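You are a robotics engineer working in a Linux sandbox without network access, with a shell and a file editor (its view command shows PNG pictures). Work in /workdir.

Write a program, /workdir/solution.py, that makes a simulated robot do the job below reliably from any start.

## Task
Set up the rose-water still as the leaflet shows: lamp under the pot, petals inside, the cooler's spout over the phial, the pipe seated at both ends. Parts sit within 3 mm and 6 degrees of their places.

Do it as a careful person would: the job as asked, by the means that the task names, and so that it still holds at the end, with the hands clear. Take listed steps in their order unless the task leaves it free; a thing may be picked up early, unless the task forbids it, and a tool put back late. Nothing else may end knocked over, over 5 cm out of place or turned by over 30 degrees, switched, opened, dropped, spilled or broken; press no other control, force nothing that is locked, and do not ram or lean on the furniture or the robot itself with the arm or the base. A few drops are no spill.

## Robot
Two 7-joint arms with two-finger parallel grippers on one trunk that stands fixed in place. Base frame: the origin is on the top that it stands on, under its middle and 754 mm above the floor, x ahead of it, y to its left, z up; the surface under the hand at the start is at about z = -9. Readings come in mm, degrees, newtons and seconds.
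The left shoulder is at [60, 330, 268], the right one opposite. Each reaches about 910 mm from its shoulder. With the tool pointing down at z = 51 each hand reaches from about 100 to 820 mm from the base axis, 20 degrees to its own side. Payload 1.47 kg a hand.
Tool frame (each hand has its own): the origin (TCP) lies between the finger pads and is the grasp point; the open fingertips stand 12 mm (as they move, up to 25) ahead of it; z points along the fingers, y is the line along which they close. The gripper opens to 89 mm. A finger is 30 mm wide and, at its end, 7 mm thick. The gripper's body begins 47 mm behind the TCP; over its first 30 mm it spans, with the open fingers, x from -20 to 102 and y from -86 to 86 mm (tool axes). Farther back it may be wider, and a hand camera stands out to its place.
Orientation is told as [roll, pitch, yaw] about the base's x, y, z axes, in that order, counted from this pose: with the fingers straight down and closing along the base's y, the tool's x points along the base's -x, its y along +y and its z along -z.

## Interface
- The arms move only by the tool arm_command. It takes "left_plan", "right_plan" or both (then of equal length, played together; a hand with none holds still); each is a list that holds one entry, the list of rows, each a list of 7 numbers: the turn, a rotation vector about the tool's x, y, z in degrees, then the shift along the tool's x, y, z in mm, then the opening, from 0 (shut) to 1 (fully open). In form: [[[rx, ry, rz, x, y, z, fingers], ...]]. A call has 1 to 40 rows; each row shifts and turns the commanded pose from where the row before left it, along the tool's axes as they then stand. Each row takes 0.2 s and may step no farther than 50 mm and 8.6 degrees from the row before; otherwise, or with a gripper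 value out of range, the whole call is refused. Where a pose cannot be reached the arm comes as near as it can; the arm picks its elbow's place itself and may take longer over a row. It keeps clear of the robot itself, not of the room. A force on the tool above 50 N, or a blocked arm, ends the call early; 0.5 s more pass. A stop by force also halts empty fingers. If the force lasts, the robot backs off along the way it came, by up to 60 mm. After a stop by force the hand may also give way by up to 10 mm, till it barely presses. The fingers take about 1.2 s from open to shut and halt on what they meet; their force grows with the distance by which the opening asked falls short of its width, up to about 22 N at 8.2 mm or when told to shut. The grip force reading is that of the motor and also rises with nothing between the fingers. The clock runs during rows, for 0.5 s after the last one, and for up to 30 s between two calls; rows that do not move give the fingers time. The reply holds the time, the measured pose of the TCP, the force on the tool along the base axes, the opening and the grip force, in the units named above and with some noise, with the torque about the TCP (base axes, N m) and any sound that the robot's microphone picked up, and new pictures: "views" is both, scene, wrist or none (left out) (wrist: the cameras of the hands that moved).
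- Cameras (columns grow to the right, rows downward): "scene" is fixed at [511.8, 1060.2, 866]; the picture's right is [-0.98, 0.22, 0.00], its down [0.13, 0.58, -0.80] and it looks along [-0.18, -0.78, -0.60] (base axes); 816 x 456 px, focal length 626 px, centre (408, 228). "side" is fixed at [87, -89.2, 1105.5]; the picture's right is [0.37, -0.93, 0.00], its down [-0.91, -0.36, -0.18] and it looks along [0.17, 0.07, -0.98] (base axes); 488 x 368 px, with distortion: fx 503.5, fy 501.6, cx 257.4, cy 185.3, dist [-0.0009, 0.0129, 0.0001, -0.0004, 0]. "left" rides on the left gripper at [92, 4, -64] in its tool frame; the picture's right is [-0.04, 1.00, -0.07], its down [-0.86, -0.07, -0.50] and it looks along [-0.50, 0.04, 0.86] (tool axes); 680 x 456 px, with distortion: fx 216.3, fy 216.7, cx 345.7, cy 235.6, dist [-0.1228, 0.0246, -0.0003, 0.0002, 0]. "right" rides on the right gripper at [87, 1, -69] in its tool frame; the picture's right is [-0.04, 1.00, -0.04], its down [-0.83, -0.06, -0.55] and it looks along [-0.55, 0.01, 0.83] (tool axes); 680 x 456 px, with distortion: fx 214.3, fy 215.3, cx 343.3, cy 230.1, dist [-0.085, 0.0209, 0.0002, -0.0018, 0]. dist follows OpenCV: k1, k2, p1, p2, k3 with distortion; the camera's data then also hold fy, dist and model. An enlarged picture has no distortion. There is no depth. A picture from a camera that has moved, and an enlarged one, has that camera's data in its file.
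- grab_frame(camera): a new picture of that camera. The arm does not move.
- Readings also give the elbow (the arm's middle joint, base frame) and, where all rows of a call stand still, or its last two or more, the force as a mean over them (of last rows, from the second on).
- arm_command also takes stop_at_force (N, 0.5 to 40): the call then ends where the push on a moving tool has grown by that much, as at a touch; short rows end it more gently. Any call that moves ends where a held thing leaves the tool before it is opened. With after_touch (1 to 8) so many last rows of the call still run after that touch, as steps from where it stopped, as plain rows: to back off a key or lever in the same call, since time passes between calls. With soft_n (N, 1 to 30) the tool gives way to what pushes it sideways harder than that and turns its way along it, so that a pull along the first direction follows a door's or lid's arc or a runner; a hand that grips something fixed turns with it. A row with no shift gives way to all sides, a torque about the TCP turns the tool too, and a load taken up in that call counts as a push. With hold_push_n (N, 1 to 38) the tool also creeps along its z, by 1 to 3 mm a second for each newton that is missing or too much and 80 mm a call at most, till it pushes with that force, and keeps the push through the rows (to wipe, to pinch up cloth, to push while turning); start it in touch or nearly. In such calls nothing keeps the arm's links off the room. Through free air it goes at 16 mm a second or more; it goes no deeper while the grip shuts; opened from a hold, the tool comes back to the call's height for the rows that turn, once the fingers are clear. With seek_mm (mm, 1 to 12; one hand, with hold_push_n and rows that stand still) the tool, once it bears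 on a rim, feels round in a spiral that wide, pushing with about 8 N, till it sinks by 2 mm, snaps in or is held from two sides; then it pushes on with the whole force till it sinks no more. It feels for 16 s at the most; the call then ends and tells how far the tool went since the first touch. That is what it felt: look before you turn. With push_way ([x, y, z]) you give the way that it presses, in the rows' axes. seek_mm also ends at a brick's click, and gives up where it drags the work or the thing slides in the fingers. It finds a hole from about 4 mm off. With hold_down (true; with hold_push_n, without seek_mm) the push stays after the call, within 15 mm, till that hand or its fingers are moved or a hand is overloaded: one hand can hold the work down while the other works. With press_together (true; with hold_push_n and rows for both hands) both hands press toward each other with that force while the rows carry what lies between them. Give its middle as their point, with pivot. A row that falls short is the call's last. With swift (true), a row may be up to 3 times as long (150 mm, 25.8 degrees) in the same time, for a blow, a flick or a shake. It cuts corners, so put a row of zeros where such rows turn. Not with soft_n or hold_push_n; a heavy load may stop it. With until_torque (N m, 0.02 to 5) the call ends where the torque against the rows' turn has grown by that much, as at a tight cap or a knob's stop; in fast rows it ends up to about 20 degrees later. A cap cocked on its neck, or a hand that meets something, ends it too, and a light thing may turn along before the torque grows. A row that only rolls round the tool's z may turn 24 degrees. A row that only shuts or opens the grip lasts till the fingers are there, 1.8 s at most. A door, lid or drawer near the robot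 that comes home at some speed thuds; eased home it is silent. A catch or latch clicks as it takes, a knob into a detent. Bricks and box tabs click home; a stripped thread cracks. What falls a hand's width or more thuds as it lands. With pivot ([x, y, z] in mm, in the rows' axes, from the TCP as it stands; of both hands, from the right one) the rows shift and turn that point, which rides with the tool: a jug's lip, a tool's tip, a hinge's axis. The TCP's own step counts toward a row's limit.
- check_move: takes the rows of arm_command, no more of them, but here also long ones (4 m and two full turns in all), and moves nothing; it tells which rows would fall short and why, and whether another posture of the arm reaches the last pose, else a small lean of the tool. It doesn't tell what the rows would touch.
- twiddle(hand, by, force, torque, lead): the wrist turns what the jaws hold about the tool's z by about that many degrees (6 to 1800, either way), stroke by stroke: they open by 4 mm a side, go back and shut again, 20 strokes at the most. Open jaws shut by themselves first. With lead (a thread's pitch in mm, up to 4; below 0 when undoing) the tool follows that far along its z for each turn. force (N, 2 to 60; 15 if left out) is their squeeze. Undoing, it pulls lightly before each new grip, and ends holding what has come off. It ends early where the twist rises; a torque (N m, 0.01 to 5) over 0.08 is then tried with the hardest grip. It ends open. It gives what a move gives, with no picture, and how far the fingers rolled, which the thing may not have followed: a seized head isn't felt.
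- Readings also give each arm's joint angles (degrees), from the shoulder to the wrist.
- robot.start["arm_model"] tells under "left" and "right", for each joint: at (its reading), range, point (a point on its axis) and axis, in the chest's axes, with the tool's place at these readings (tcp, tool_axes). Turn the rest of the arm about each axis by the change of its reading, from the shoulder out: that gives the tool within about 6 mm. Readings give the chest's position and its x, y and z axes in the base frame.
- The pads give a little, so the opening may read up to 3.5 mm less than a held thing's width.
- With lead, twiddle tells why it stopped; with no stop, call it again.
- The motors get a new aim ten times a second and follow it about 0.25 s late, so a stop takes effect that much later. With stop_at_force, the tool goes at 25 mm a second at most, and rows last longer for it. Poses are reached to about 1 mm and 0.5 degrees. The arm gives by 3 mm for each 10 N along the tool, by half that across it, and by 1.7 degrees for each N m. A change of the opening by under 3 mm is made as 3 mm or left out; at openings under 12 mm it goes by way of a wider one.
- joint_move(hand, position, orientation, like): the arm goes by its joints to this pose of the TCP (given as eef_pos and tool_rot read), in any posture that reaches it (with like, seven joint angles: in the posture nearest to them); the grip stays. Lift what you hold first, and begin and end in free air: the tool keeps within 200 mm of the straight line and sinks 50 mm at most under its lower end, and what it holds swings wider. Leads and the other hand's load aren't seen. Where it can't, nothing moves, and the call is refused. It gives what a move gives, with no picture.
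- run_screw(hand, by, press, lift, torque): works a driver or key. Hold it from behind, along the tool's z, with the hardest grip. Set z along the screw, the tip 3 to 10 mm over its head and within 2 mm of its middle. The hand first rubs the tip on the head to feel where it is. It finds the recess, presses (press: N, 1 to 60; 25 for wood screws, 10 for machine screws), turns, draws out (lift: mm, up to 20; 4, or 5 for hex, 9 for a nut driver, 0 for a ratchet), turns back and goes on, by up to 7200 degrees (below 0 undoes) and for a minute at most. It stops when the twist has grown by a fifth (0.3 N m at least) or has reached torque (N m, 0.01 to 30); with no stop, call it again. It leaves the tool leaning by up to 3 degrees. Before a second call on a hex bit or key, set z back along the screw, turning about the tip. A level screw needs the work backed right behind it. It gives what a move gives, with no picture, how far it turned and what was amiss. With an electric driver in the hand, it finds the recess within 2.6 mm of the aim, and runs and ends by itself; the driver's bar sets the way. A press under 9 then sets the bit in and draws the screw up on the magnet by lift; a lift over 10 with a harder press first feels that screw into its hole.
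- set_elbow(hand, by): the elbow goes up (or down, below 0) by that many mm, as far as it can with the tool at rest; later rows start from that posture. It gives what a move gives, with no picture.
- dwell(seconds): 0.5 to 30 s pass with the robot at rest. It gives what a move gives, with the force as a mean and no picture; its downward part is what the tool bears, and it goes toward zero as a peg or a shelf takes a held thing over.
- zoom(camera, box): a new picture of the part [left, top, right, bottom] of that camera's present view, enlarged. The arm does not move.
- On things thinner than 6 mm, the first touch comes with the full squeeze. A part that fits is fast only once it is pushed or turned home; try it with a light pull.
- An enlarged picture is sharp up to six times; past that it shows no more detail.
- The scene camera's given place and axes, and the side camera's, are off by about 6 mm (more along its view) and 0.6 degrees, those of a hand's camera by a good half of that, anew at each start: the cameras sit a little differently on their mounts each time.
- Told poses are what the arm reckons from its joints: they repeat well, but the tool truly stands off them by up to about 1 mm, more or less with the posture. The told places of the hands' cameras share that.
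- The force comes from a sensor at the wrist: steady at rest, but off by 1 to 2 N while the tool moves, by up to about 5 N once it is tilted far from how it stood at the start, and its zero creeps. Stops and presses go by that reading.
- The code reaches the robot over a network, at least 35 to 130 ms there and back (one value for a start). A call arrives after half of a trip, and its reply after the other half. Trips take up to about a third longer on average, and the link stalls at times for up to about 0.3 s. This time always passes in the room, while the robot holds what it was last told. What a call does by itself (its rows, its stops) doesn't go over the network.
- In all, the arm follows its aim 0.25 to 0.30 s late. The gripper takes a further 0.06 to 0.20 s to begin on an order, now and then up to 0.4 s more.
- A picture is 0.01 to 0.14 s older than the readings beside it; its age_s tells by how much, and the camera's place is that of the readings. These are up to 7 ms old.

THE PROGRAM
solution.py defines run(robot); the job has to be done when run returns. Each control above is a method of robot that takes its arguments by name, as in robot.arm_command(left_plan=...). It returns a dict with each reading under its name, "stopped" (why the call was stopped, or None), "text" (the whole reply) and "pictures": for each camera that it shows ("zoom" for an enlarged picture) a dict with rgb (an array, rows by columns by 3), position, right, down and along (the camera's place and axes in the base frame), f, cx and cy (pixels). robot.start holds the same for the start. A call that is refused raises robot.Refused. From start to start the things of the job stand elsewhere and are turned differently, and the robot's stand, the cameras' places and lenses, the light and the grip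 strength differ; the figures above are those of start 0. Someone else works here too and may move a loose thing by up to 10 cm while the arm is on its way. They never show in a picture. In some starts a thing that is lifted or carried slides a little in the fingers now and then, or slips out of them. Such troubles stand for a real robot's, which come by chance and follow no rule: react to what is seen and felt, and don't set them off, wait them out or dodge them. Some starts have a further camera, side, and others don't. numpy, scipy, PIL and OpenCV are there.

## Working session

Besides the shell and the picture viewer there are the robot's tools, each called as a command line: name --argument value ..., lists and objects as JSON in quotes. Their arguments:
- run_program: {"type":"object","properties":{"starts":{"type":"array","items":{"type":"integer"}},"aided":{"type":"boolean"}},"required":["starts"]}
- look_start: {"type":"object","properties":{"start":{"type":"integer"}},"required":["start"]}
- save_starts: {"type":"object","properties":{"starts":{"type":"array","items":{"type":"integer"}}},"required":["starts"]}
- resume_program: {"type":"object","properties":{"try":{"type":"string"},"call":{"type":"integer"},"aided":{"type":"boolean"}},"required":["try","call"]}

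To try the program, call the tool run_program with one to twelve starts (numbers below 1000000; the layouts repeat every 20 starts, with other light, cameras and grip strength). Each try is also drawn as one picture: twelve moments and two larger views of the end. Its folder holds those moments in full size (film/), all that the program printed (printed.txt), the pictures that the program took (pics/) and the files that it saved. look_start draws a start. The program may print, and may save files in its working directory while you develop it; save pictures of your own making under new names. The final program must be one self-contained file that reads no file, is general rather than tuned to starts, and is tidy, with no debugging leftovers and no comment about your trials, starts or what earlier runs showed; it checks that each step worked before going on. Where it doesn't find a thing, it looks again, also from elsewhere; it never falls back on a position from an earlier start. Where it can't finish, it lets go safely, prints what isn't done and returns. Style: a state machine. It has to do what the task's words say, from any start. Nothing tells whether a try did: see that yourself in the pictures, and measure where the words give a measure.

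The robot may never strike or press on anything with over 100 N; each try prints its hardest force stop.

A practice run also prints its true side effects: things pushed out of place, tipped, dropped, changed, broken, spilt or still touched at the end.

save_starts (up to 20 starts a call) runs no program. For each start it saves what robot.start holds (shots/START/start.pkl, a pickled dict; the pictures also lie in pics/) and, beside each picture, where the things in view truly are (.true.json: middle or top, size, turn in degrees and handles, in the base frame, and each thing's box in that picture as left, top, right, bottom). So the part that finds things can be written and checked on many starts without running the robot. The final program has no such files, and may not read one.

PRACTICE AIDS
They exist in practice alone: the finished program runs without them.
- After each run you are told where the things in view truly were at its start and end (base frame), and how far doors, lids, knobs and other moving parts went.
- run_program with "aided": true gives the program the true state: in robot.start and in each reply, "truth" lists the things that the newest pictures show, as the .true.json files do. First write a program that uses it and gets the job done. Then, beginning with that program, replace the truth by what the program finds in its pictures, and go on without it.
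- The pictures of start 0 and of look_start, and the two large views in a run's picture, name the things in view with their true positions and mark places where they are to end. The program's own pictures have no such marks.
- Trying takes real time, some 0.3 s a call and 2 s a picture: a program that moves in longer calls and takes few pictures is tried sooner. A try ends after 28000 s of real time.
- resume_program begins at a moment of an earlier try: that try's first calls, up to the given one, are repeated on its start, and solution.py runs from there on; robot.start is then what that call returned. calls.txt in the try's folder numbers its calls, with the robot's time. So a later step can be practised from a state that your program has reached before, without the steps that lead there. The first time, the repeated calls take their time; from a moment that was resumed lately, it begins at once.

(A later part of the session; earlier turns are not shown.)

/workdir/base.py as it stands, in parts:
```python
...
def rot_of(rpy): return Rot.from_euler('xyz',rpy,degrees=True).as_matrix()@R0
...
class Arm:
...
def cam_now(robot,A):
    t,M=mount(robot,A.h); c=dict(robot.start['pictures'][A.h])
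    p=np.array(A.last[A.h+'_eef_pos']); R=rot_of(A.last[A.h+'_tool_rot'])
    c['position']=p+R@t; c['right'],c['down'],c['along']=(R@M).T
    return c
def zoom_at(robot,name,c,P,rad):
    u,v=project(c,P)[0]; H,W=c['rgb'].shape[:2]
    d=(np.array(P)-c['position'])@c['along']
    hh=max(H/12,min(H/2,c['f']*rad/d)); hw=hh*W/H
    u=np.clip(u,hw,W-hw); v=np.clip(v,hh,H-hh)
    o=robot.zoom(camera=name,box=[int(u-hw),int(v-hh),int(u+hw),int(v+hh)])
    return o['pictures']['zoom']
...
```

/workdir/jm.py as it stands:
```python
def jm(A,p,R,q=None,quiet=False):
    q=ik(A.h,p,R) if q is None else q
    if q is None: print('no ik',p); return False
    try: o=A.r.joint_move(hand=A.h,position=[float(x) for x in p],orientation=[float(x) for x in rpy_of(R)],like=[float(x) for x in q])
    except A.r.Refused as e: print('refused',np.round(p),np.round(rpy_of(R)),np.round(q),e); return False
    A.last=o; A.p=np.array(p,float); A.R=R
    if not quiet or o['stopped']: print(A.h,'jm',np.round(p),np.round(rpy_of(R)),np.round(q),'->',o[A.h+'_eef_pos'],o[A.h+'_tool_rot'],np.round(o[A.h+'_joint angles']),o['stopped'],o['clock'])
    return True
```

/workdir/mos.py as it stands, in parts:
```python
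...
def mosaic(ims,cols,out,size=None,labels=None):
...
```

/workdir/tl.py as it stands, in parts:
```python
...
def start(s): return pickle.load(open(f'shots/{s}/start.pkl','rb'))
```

View /workdir/w/m.png

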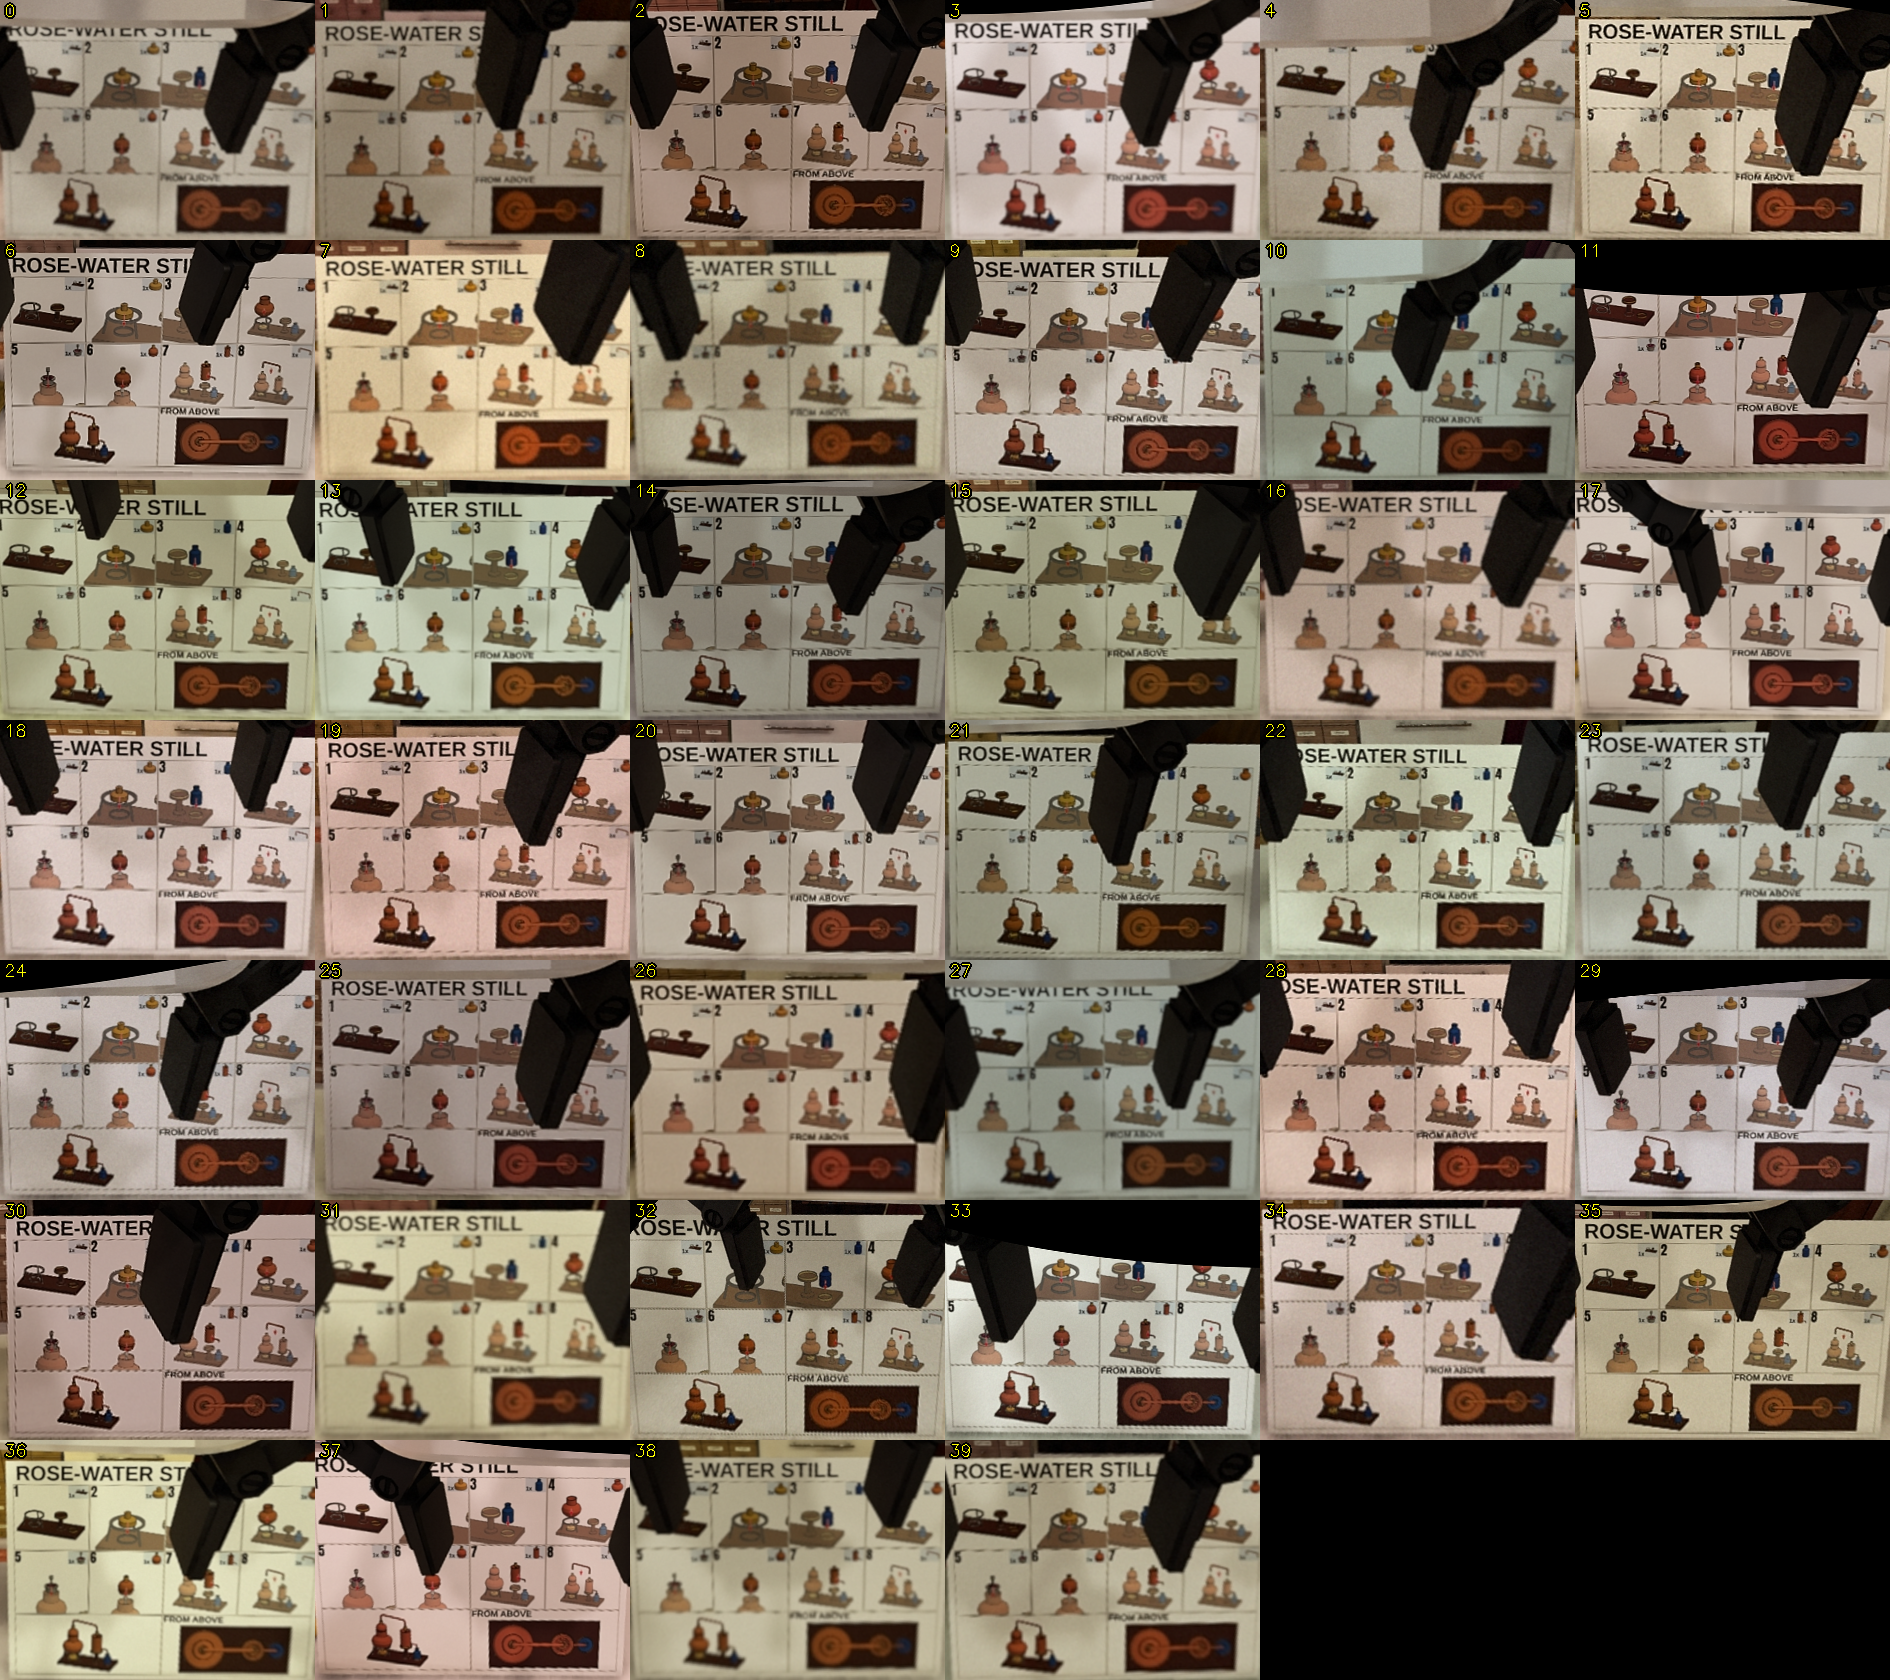

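```bash
cd /workdir && cat base.py kin.py jm.py > solution.py; cat >> solution.py <<'E'
def zoom_dir(robot,h,x,y,half):
    c=robot.start['pictures'][h]; H,W=c['rgb'].shape[:2]
    u=c['cx']+c['f']*x; v=c['cy']+c['f']*y; hh=c['f']*half; hw=hh*W/H
    return robot.zoom(camera=h,box=[int(u-hw),int(v-hh),int(u+hw),int(v+hh)])['pictures']['zoom']
def run(robot):
    A={'left':Arm(robot,'left'),'right':Arm(robot,'right')}
    T={t['name']:t for t in robot.start['truth']}
    D=[]
    def rec(tag,a,z): D.append((tag,a.h,z,a.last[a.h+'_eef_pos'],a.last[a.h+'_tool_rot'],a.last[a.h+'_width']))
    for h,s in (('left',1),('right',-1)):
        jm(A[h],[340,400*s,350],rot_of([0,0,180]),quiet=True)
        A[h].last=robot.dwell(seconds=.5); rec('survey',A[h],zoom_dir(robot,h,0,-.15,.55))
        jm(A[h],[220,607*s,350],rot_of([0,0,-120*s]),quiet=True)
    for h,s in (('left',1),('right',-1)):
        a=A[h]
        jm(a,[340,110*s,350],rot_of([0,0,180]),quiet=True)
        a.last=robot.dwell(seconds=.5); rec('survey',a,zoom_dir(robot,h,0,-.15,.55))
        o=robot.grab_frame(camera=h); rec('wide',a,o['pictures'][h]); T.update({t['name']:t for t in o['truth']})
        c=np.array(T['still stand']['centre'])
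        for az in (90*s,-90*s):
            R=rot_of([0,0,az]); p=c+R[:,0]*25+[0,0,190]
            if jm(a,p,R,quiet=True):
                a.last=robot.dwell(seconds=.5); rec('stand',a,zoom_at(robot,h,cam_now(robot,a),c,125)); rec('fingers',a,zoom_dir(robot,h,0,.4,.42))
        a.last=robot.arm_command(**{h+'_plan':[[[0,0,0,0,0,0,.3]]*3]}); rec('fingers',a,zoom_dir(robot,h,0,.35,.25))
        jm(a,[220,607*s,350],rot_of([0,0,-120*s]),quiet=True)
    st={k:v for k,v in robot.start.items() if k!='pictures'}; st['pictures']={h:robot.start['pictures'][h] for h in A}
    pickle.dump((D,T,st),open('survey.pkl','wb'))
E
```

```text
(no output)
```

run_program --starts '[40,41,42,43,44,46,47,48,49,53,54,56]' --aided true

```text
start 40: the program ran to its end; ended at 52 s after 38 calls; force stops 0; side effects: none; picture: runs/008_start40/film.png
truly, at the start (base frame, mm): still stand middle [229.0, -32.0, 36.0], turned 23.0 degrees; spirit lamp middle [215.0, 384.0, 13.0], turned -113.0 degrees; blue phial middle [186.0, -383.0, 25.0], turned 62.0 degrees; copper still pot middle [430.0, 298.0, 48.0], turned 5.0 degrees; petal basket middle [299.0, 215.0, 30.0], turned -140.0 degrees; onion dome middle [373.0, 179.0, 31.0], turned -57.0 degrees; coil cooler middle [283.0, -237.0, 54.0], turned 145.0 degrees; swan-neck pipe middle [421.0, -333.0, 32.0], turned -91.0 degrees; still leaflet middle [618.0, -35.0, 114.0], turned -89.0 degrees; pipe board middle [336.0, -331.0, 8.0], turned -91.0 degrees; pot board middle [357.0, 254.0, -5.0], turned -93.0 degrees
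truly, at the end (base frame, mm): still stand middle [229.0, -32.0, 36.0], turned 23.0 degrees; spirit lamp middle [215.0, 384.0, 13.0], turned -113.0 degrees; blue phial middle [186.0, -383.0, 25.0], turned 62.0 degrees; copper still pot middle [430.0, 298.0, 48.0], turned 5.0 degrees; petal basket middle [299.0, 215.0, 30.0], turned -140.0 degrees; onion dome middle [373.0, 179.0, 31.0], turned -57.0 degrees; coil cooler middle [283.0, -237.0, 54.0], turned 145.0 degrees; swan-neck pipe middle [421.0, -333.0, 32.0], turned -91.0 degrees

start 41: the program ran to its end; ended at 54 s after 38 calls; force stops 0; side effects: none; picture: runs/008_start41/film.png
truly, at the start (base frame, mm): still stand middle [256.0, 149.0, 37.0], turned -4.0 degrees; spirit lamp middle [267.0, 550.0, 18.0], turned -4.0 degrees; blue phial middle [140.0, -208.0, 23.0], turned -67.0 degrees; copper still pot middle [406.0, 535.0, 50.0], turned 124.0 degrees; petal basket middle [258.0, 391.0, 31.0], turned -47.0 degrees; onion dome middle [366.0, 395.0, 32.0], turned 69.0 degrees; coil cooler middle [292.0, -96.0, 56.0], turned -9.0 degrees; swan-neck pipe middle [385.0, -119.0, 33.0], turned -90.0 degrees; pipe board middle [298.0, -120.0, 9.0], turned -90.0 degrees; pot board middle [346.0, 484.0, -5.0], turned -99.0 degrees; still leaflet middle [579.0, 155.0, 123.0], turned -96.0 degrees; small yellow t-shirt middle [612.0, 536.0, 23.0], its own corners (two of the hem, then the upper outer ends) [[692.0, 533.0, -7.0], [619.0, 532.0, -7.0], [572.0, 639.0, -8.0], [660.0, 454.0, -8.0]], the middle of its top edge [531.0, 566.0, -4.0], 20% lying open
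truly, at the end (base frame, mm): still stand middle [256.0, 149.0, 37.0], turned -4.0 degrees; spirit lamp middle [267.0, 550.0, 18.0], turned -4.0 degrees; blue phial middle [140.0, -208.0, 23.0], turned -67.0 degrees; copper still pot middle [406.0, 535.0, 50.0], turned 124.0 degrees; petal basket middle [258.0, 391.0, 31.0], turned -47.0 degrees; onion dome middle [366.0, 395.0, 32.0], turned 69.0 degrees; coil cooler middle [292.0, -96.0, 56.0], turned -9.0 degrees; swan-neck pipe middle [385.0, -119.0, 33.0], turned -90.0 degrees; pot board middle [346.0, 484.0, -5.0], turned -99.0 degrees

start 42: the program ran to its end; ended at 52 s after 38 calls; force stops 0; side effects: none; picture: runs/008_start42/film.png
truly, at the start (base frame, mm): still stand middle [278.0, -35.0, 41.0], turned -174.0 degrees; spirit lamp middle [183.0, 429.0, 22.0], turned 109.0 degrees; blue phial middle [226.0, -277.0, 34.0], turned 113.0 degrees; copper still pot middle [308.0, 490.0, 49.0], turned 12.0 degrees; petal basket middle [234.0, 340.0, 35.0], turned 40.0 degrees; onion dome middle [322.0, 352.0, 36.0], turned -110.0 degrees; coil cooler middle [347.0, -149.0, 59.0], turned 106.0 degrees; swan-neck pipe middle [429.0, -221.0, 37.0], turned -87.0 degrees; pipe board middle [345.0, -226.0, 13.0], turned -87.0 degrees; still leaflet middle [583.0, 85.0, 119.0], turned -89.0 degrees; pot board middle [291.0, 351.0, 0.0], turned -86.0 degrees
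truly, at the end (base frame, mm): still stand middle [278.0, -35.0, 41.0], turned -174.0 degrees; spirit lamp middle [183.0, 429.0, 22.0], turned 109.0 degrees; blue phial middle [226.0, -277.0, 34.0], turned 113.0 degrees; copper still pot middle [308.0, 490.0, 49.0], turned 12.0 degrees; petal basket middle [234.0, 340.0, 35.0], turned 40.0 degrees; onion dome middle [322.0, 352.0, 36.0], turned -110.0 degrees; coil cooler middle [347.0, -149.0, 59.0], turned 106.0 degrees; swan-neck pipe middle [429.0, -221.0, 37.0], turned -87.0 degrees; pot board middle [291.0, 351.0, 0.0], turned -86.0 degrees

start 43: the program crashed; ended at 21 s after 16 calls; force stops 0; side effects: none; picture: runs/008_start43/film.png
truly, at the start (base frame, mm): still stand middle [236.0, 65.0, 40.0], turned 166.0 degrees; spirit lamp middle [271.0, 514.0, 21.0], turned 85.0 degrees; blue phial middle [303.0, -276.0, 34.0], turned -158.0 degrees; copper still pot middle [379.0, 545.0, 50.0], turned -99.0 degrees; petal basket middle [293.0, 316.0, 35.0], turned -156.0 degrees; onion dome middle [342.0, 335.0, 36.0], turned -131.0 degrees; coil cooler middle [330.0, -179.0, 59.0], turned -65.0 degrees; swan-neck pipe middle [414.0, -182.0, 37.0], turned -84.0 degrees; pipe board middle [327.0, -191.0, 12.0], turned -84.0 degrees; still leaflet middle [587.0, 92.0, 121.0], turned -93.0 degrees; pot board middle [304.0, 420.0, -2.0], turned -91.0 degrees
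truly, at the end (base frame, mm): still stand middle [236.0, 65.0, 40.0], turned 166.0 degrees; spirit lamp middle [271.0, 514.0, 21.0], turned 85.0 degrees; blue phial middle [303.0, -276.0, 34.0], turned -158.0 degrees; copper still pot middle [379.0, 545.0, 50.0], turned -99.0 degrees; petal basket middle [293.0, 316.0, 35.0], turned -156.0 degrees; onion dome middle [342.0, 335.0, 36.0], turned -131.0 degrees; coil cooler middle [330.0, -179.0, 59.0], turned -65.0 degrees; swan-neck pipe middle [414.0, -182.0, 37.0], turned -84.0 degrees; pipe board middle [327.0, -191.0, 12.0], turned -84.0 degrees; still leaflet middle [587.0, 92.0, 121.0], turned -93.0 degrees; pot board middle [304.0, 420.0, -2.0], turned -91.0 degrees
Traceback (most recent call last):
  File "solution.py", line 132, in run
    a.last=robot.dwell(seconds=.5); rec('stand',a,zoom_at(robot,h,cam_now(robot,a),c,125)); rec('fingers',a,zoom_dir(robot,h,0,.4,.42))
                                                                                                            ~~~~~~~~^^^^^^^^^^^^^^^^^^
  File "solution.py", line 113, in zoom_dir
    return robot.zoom(camera=h,box=[int(u-hw),int(v-hh),int(u+hw),int(v+hh)])['pictures']['zoom']
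           ~~~~~~~~~~^^^^^^^^^^^^^^^^^^^^^^^^^^^^^^^^^^^^^^^^^^^^^^^^^^^^^^^^
Refused: 464 is not a number from 0 to 456

start 44: the program ran to its end; ended at 51 s after 38 calls; force stops 0; side effects: none; picture: runs/008_start44/film.png
truly, at the start (base frame, mm): still stand middle [327.0, 74.0, 39.0], turned 161.0 degrees; spirit lamp middle [262.0, 478.0, 20.0], turned -94.0 degrees; blue phial middle [189.0, -321.0, 24.0], turned 85.0 degrees; copper still pot middle [451.0, 488.0, 51.0], turned -117.0 degrees; petal basket middle [314.0, 382.0, 33.0], turned 59.0 degrees; onion dome middle [340.0, 288.0, 34.0], turned -65.0 degrees; coil cooler middle [316.0, -150.0, 57.0], turned -171.0 degrees; swan-neck pipe middle [423.0, -211.0, 35.0], turned -88.0 degrees; pipe board middle [338.0, -213.0, 11.0], turned -88.0 degrees; pot board middle [352.0, 389.0, -3.0], turned -91.0 degrees; still leaflet middle [617.0, 66.0, 125.0], turned -93.0 degrees; small yellow t-shirt middle [622.0, 452.0, 25.0], its own corners (two of the hem, then the upper outer ends) [[702.0, 454.0, -5.0], [629.0, 448.0, -5.0], [577.0, 552.0, -6.0], [675.0, 373.0, -6.0]], the middle of its top edge [540.0, 477.0, -2.0], 20% lying open
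truly, at the end (base frame, mm): still stand middle [327.0, 74.0, 39.0], turned 161.0 degrees; spirit lamp middle [262.0, 478.0, 20.0], turned -94.0 degrees; blue phial middle [189.0, -321.0, 24.0], turned 85.0 degrees; copper still pot middle [451.0, 488.0, 51.0], turned -117.0 degrees; petal basket middle [314.0, 382.0, 33.0], turned 59.0 degrees; onion dome middle [340.0, 288.0, 34.0], turned -65.0 degrees; coil cooler middle [316.0, -150.0, 57.0], turned -171.0 degrees; swan-neck pipe middle [423.0, -211.0, 35.0], turned -88.0 degrees; pot board middle [352.0, 389.0, -3.0], turned -91.0 degrees

start 46: the program crashed; ended at 21 s after 16 calls; force stops 0; side effects: none; picture: runs/008_start46/film.png
truly, at the start (base frame, mm): still stand middle [214.0, 130.0, 42.0], turned 89.0 degrees; spirit lamp middle [213.0, 504.0, 24.0], turned 81.0 degrees; blue phial middle [215.0, -335.0, 15.0], turned 180.0 degrees; copper still pot middle [372.0, 531.0, 55.0], turned 156.0 degrees; petal basket middle [210.0, 386.0, 37.0], turned 96.0 degrees; onion dome middle [303.0, 345.0, 38.0], turned 110.0 degrees; coil cooler middle [284.0, -96.0, 62.0], turned 157.0 degrees; swan-neck pipe middle [406.0, -160.0, 39.0], turned -83.0 degrees; still leaflet middle [588.0, 203.0, 121.0], turned -86.0 degrees; pipe board middle [319.0, -170.0, 14.0], turned -83.0 degrees; pot board middle [275.0, 436.0, 0.0], turned -79.0 degrees; small yellow t-shirt middle [541.0, 519.0, 28.0], its own corners (two of the hem, then the upper outer ends) [[620.0, 529.0, -3.0], [548.0, 516.0, -3.0], [485.0, 614.0, -3.0], [601.0, 446.0, -3.0]], the middle of its top edge [456.0, 535.0, 1.0], 20% lying open
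truly, at the end (base frame, mm): still stand middle [214.0, 130.0, 42.0], turned 89.0 degrees; spirit lamp middle [213.0, 504.0, 24.0], turned 81.0 degrees; blue phial middle [215.0, -335.0, 15.0], turned 180.0 degrees; copper still pot middle [372.0, 531.0, 55.0], turned 156.0 degrees; petal basket middle [210.0, 386.0, 37.0], turned 96.0 degrees; onion dome middle [303.0, 345.0, 38.0], turned 110.0 degrees; coil cooler middle [284.0, -96.0, 62.0], turned 157.0 degrees; swan-neck pipe middle [406.0, -160.0, 39.0], turned -83.0 degrees; pipe board middle [319.0, -170.0, 14.0], turned -83.0 degrees; pot board middle [275.0, 436.0, 0.0], turned -79.0 degrees; still leaflet middle [588.0, 203.0, 121.0], turned -86.0 degrees
Traceback (most recent call last):
  File "solution.py", line 132, in run
    a.last=robot.dwell(seconds=.5); rec('stand',a,zoom_at(robot,h,cam_now(robot,a),c,125)); rec('fingers',a,zoom_dir(robot,h,0,.4,.42))
                                                                                                            ~~~~~~~~^^^^^^^^^^^^^^^^^^
  File "solution.py", line 113, in zoom_dir
    return robot.zoom(camera=h,box=[int(u-hw),int(v-hh),int(u+hw),int(v+hh)])['pictures']['zoom']
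           ~~~~~~~~~~^^^^^^^^^^^^^^^^^^^^^^^^^^^^^^^^^^^^^^^^^^^^^^^^^^^^^^^^
Refused: 467 is not a number from 0 to 456

start 47: the program ran to its end; ended at 50 s after 38 calls; force stops 0; side effects: none; picture: runs/008_start47/film.png
truly, at the start (base frame, mm): still stand middle [291.0, 122.0, 43.0], turned -143.0 degrees; spirit lamp middle [264.0, 516.0, 25.0], turned 141.0 degrees; blue phial middle [204.0, -261.0, 37.0], turned 165.0 degrees; copper still pot middle [415.0, 451.0, 56.0], turned 2.0 degrees; petal basket middle [216.0, 330.0, 38.0], turned 44.0 degrees; onion dome middle [264.0, 430.0, 39.0], turned 30.0 degrees; coil cooler middle [326.0, -130.0, 61.0], turned 65.0 degrees; swan-neck pipe middle [406.0, -190.0, 40.0], turned -92.0 degrees; still leaflet middle [586.0, 171.0, 123.0], turned -90.0 degrees; pot board middle [325.0, 421.0, 3.0], turned -92.0 degrees; small yellow t-shirt middle [600.0, 490.0, 30.0], its own corners (two of the hem, then the upper outer ends) [[679.0, 491.0, 0.0], [606.0, 486.0, 0.0], [555.0, 591.0, 0.0], [651.0, 411.0, 0.0]], the middle of its top edge [517.0, 517.0, 4.0], 20% lying open; pipe board middle [322.0, -187.0, 16.0], turned -92.0 degrees
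truly, at the end (base frame, mm): still stand middle [291.0, 122.0, 43.0], turned -143.0 degrees; spirit lamp middle [264.0, 516.0, 25.0], turned 141.0 degrees; blue phial middle [204.0, -261.0, 37.0], turned 165.0 degrees; copper still pot middle [415.0, 451.0, 56.0], turned 2.0 degrees; petal basket middle [216.0, 330.0, 38.0], turned 44.0 degrees; onion dome middle [264.0, 430.0, 39.0], turned 30.0 degrees; coil cooler middle [326.0, -130.0, 61.0], turned 65.0 degrees; swan-neck pipe middle [406.0, -190.0, 40.0], turned -92.0 degrees; pot board middle [325.0, 421.0, 3.0], turned -92.0 degrees

start 48: the program ran to its end; ended at 50 s after 38 calls; force stops 0; side effects: none; picture: runs/008_start48/film.png
truly, at the start (base frame, mm): still stand middle [272.0, 41.0, 46.0], turned -128.0 degrees; spirit lamp middle [231.0, 412.0, 28.0], turned 128.0 degrees; blue phial middle [242.0, -404.0, 32.0], turned 121.0 degrees; copper still pot middle [352.0, 401.0, 59.0], turned -152.0 degrees; petal basket middle [248.0, 310.0, 41.0], turned -145.0 degrees; onion dome middle [341.0, 265.0, 42.0], turned 88.0 degrees; coil cooler middle [277.0, -225.0, 65.0], turned 114.0 degrees; swan-neck pipe middle [358.0, -250.0, 42.0], turned -89.0 degrees; still leaflet middle [572.0, 64.0, 132.0], turned -95.0 degrees; pipe board middle [271.0, -252.0, 18.0], turned -89.0 degrees; pot board middle [316.0, 342.0, 4.0], turned -87.0 degrees; small yellow t-shirt middle [587.0, 394.0, 32.0], its own corners (two of the hem, then the upper outer ends) [[666.0, 394.0, 1.0], [593.0, 390.0, 1.0], [543.0, 495.0, 1.0], [637.0, 314.0, 1.0]], the middle of its top edge [504.0, 421.0, 5.0], 20% lying open
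truly, at the end (base frame, mm): still stand middle [272.0, 41.0, 46.0], turned -128.0 degrees; spirit lamp middle [231.0, 412.0, 28.0], turned 128.0 degrees; blue phial middle [242.0, -404.0, 32.0], turned 121.0 degrees; copper still pot middle [352.0, 401.0, 59.0], turned -152.0 degrees; petal basket middle [248.0, 310.0, 41.0], turned -145.0 degrees; onion dome middle [341.0, 265.0, 42.0], turned 88.0 degrees; coil cooler middle [277.0, -225.0, 65.0], turned 114.0 degrees; swan-neck pipe middle [358.0, -250.0, 42.0], turned -89.0 degrees; pot board middle [316.0, 342.0, 4.0], turned -87.0 degrees

start 49: the program ran to its end; ended at 51 s after 38 calls; force stops 0; side effects: none; picture: runs/008_start49/film.png
truly, at the start (base frame, mm): still stand middle [260.0, -180.0, 43.0], turned 6.0 degrees; spirit lamp middle [172.0, 136.0, 25.0], turned -112.0 degrees; blue phial middle [264.0, -567.0, 29.0], turned -68.0 degrees; copper still pot middle [281.0, 273.0, 56.0], turned -70.0 degrees; petal basket middle [229.0, 73.0, 38.0], turned -9.0 degrees; onion dome middle [317.0, 143.0, 39.0], turned 95.0 degrees; coil cooler middle [326.0, -377.0, 61.0], turned -107.0 degrees; swan-neck pipe middle [441.0, -422.0, 39.0], turned -87.0 degrees; still leaflet middle [592.0, -91.0, 130.0], turned -85.0 degrees; pipe board middle [355.0, -426.0, 15.0], turned -87.0 degrees; pot board middle [272.0, 180.0, 2.0], turned -78.0 degrees; small yellow t-shirt middle [535.0, 277.0, 30.0], its own corners (two of the hem, then the upper outer ends) [[613.0, 290.0, -1.0], [542.0, 274.0, -1.0], [475.0, 369.0, -1.0], [598.0, 207.0, -1.0]], the middle of its top edge [449.0, 290.0, 3.0], 20% lying open
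truly, at the end (base frame, mm): still stand middle [260.0, -180.0, 43.0], turned 6.0 degrees; spirit lamp middle [172.0, 136.0, 25.0], turned -112.0 degrees; blue phial middle [264.0, -567.0, 29.0], turned -68.0 degrees; copper still pot middle [281.0, 273.0, 56.0], turned -70.0 degrees; petal basket middle [229.0, 73.0, 38.0], turned -9.0 degrees; onion dome middle [317.0, 143.0, 39.0], turned 95.0 degrees; coil cooler middle [326.0, -377.0, 61.0], turned -107.0 degrees; swan-neck pipe middle [441.0, -422.0, 39.0], turned -87.0 degrees; pipe board middle [355.0, -426.0, 15.0], turned -87.0 degrees

start 53: the program ran to its end; ended at 51 s after 38 calls; force stops 0; side effects: none; picture: runs/008_start53/film.png
truly, at the start (base frame, mm): still stand middle [243.0, -17.0, 41.0], turned -118.0 degrees; spirit lamp middle [186.0, 346.0, 21.0], turned -32.0 degrees; blue phial middle [286.0, -433.0, 34.0], turned -60.0 degrees; copper still pot middle [325.0, 325.0, 53.0], turned -51.0 degrees; petal basket middle [212.0, 161.0, 30.0], turned -144.0 degrees; onion dome middle [300.0, 224.0, 35.0], turned -7.0 degrees; coil cooler middle [330.0, -249.0, 59.0], turned 37.0 degrees; swan-neck pipe middle [431.0, -307.0, 37.0], turned -79.0 degrees; still leaflet middle [591.0, 14.0, 127.0], turned -81.0 degrees; pipe board middle [347.0, -324.0, 12.0], turned -79.0 degrees; pot board middle [305.0, 290.0, -1.0], turned -88.0 degrees; small yellow t-shirt middle [547.0, 378.0, 27.0], its own corners (two of the hem, then the upper outer ends) [[625.0, 390.0, -4.0], [554.0, 375.0, -4.0], [489.0, 472.0, -4.0], [608.0, 306.0, -4.0]], the middle of its top edge [462.0, 394.0, 0.0], 20% lying open
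truly, at the end (base frame, mm): still stand middle [243.0, -17.0, 41.0], turned -118.0 degrees; spirit lamp middle [186.0, 346.0, 21.0], turned -32.0 degrees; blue phial middle [286.0, -433.0, 34.0], turned -60.0 degrees; copper still pot middle [325.0, 325.0, 53.0], turned -51.0 degrees; petal basket middle [212.0, 161.0, 30.0], turned -144.0 degrees; onion dome middle [300.0, 224.0, 35.0], turned -7.0 degrees; coil cooler middle [330.0, -249.0, 59.0], turned 37.0 degrees; swan-neck pipe middle [431.0, -307.0, 37.0], turned -79.0 degrees

start 54: the program crashed; ended at 23 s after 16 calls; force stops 0; side effects: none; picture: runs/008_start54/film.png
truly, at the start (base frame, mm): still stand middle [251.0, 82.0, 43.0], turned 81.0 degrees; spirit lamp middle [207.0, 477.0, 26.0], turned 50.0 degrees; blue phial middle [256.0, -277.0, 37.0], turned 49.0 degrees; copper still pot middle [329.0, 455.0, 56.0], turned 103.0 degrees; petal basket middle [181.0, 312.0, 38.0], turned 26.0 degrees; onion dome middle [282.0, 343.0, 39.0], turned 47.0 degrees; coil cooler middle [372.0, -128.0, 61.0], turned -13.0 degrees; swan-neck pipe middle [441.0, -210.0, 40.0], turned -80.0 degrees; pipe board middle [358.0, -225.0, 16.0], turned -80.0 degrees; still leaflet middle [587.0, 127.0, 130.0], turned -82.0 degrees; pot board middle [280.0, 383.0, 3.0], turned -84.0 degrees; small yellow t-shirt middle [534.0, 482.0, 31.0], its own corners (two of the hem, then the upper outer ends) [[612.0, 495.0, 0.0], [541.0, 479.0, 0.0], [474.0, 574.0, 0.0], [597.0, 411.0, 0.0]], the middle of its top edge [448.0, 495.0, 4.0], 20% lying open
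truly, at the end (base frame, mm): still stand middle [251.0, 82.0, 43.0], turned 81.0 degrees; spirit lamp middle [207.0, 477.0, 26.0], turned 50.0 degrees; blue phial middle [256.0, -277.0, 37.0], turned 49.0 degrees; copper still pot middle [329.0, 455.0, 56.0], turned 103.0 degrees; petal basket middle [181.0, 312.0, 38.0], turned 26.0 degrees; onion dome middle [282.0, 343.0, 39.0], turned 47.0 degrees; coil cooler middle [372.0, -128.0, 61.0], turned -13.0 degrees; swan-neck pipe middle [441.0, -210.0, 40.0], turned -80.0 degrees; still leaflet middle [587.0, 127.0, 130.0], turned -82.0 degrees; pipe board middle [358.0, -225.0, 16.0], turned -80.0 degrees; pot board middle [280.0, 383.0, 3.0], turned -84.0 degrees
Traceback (most recent call last):
  File "solution.py", line 132, in run
    a.last=robot.dwell(seconds=.5); rec('stand',a,zoom_at(robot,h,cam_now(robot,a),c,125)); rec('fingers',a,zoom_dir(robot,h,0,.4,.42))
                                                                                                            ~~~~~~~~^^^^^^^^^^^^^^^^^^
  File "solution.py", line 113, in zoom_dir
    return robot.zoom(camera=h,box=[int(u-hw),int(v-hh),int(u+hw),int(v+hh)])['pictures']['zoom']
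           ~~~~~~~~~~^^^^^^^^^^^^^^^^^^^^^^^^^^^^^^^^^^^^^^^^^^^^^^^^^^^^^^^^
Refused: 457 is not a number from 0 to 456

start 56: the program crashed; ended at 41 s after 31 calls; force stops 0; side effects: none; picture: runs/008_start56/film.png
truly, at the start (base frame, mm): still stand middle [297.0, 35.0, 42.0], turned 4.0 degrees; spirit lamp middle [141.0, 425.0, 20.0], turned 158.0 degrees; blue phial middle [302.0, -337.0, 35.0], turned -31.0 degrees; copper still pot middle [320.0, 441.0, 54.0], turned 76.0 degrees; petal basket middle [273.0, 322.0, 36.0], turned -34.0 degrees; onion dome middle [344.0, 216.0, 37.0], turned -146.0 degrees; coil cooler middle [357.0, -172.0, 61.0], turned 45.0 degrees; swan-neck pipe middle [457.0, -272.0, 38.0], turned -80.0 degrees; still leaflet middle [596.0, 53.0, 119.0], turned -86.0 degrees; pipe board middle [371.0, -287.0, 14.0], turned -80.0 degrees; pot board middle [304.0, 327.0, 0.0], turned -85.0 degrees
truly, at the end (base frame, mm): still stand middle [297.0, 35.0, 42.0], turned 4.0 degrees; spirit lamp middle [141.0, 425.0, 20.0], turned 158.0 degrees; blue phial middle [302.0, -337.0, 35.0], turned -31.0 degrees; copper still pot middle [320.0, 441.0, 54.0], turned 76.0 degrees; petal basket middle [273.0, 322.0, 36.0], turned -34.0 degrees; onion dome middle [344.0, 216.0, 37.0], turned -146.0 degrees; coil cooler middle [357.0, -172.0, 61.0], turned 45.0 degrees; swan-neck pipe middle [457.0, -272.0, 38.0], turned -80.0 degrees; still leaflet middle [596.0, 53.0, 119.0], turned -86.0 degrees; pot board middle [304.0, 327.0, 0.0], turned -85.0 degrees; pipe board middle [371.0, -287.0, 14.0], turned -80.0 degrees
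Traceback (most recent call last):
  File "solution.py", line 132, in run
    a.last=robot.dwell(seconds=.5); rec('stand',a,zoom_at(robot,h,cam_now(robot,a),c,125)); rec('fingers',a,zoom_dir(robot,h,0,.4,.42))
                                                                                                            ~~~~~~~~^^^^^^^^^^^^^^^^^^
  File "solution.py", line 113, in zoom_dir
    return robot.zoom(camera=h,box=[int(u-hw),int(v-hh),int(u+hw),int(v+hh)])['pictures']['zoom']
           ~~~~~~~~~~^^^^^^^^^^^^^^^^^^^^^^^^^^^^^^^^^^^^^^^^^^^^^^^^^^^^^^^^
Refused: 476 is not a number from 0 to 456
```

```bash
cd /workdir; python3 -c "
import pickle; from mos import *
D,T,st=pickle.load(open('runs/007_start46/survey.pkl','rb'))
print([(d[0],d[2]['f']) for d in D])
mosaic([D[i][2]['rgb'][...,::-1] for i in (0,1,2,3,4,5,6,7,8)],3,'w/m.png',(600,402))"
```

```text
Traceback (most recent call last):
  File "<string>", line 3, in <module>
    D,T,st=pickle.load(open('runs/007_start46/survey.pkl','rb'))
                       ~~~~^^^^^^^^^^^^^^^^^^^^^^^^^^^^^^^^^^^^
FileNotFoundError: [Errno 2] No such file or directory: 'runs/007_start46/survey.pkl'
```

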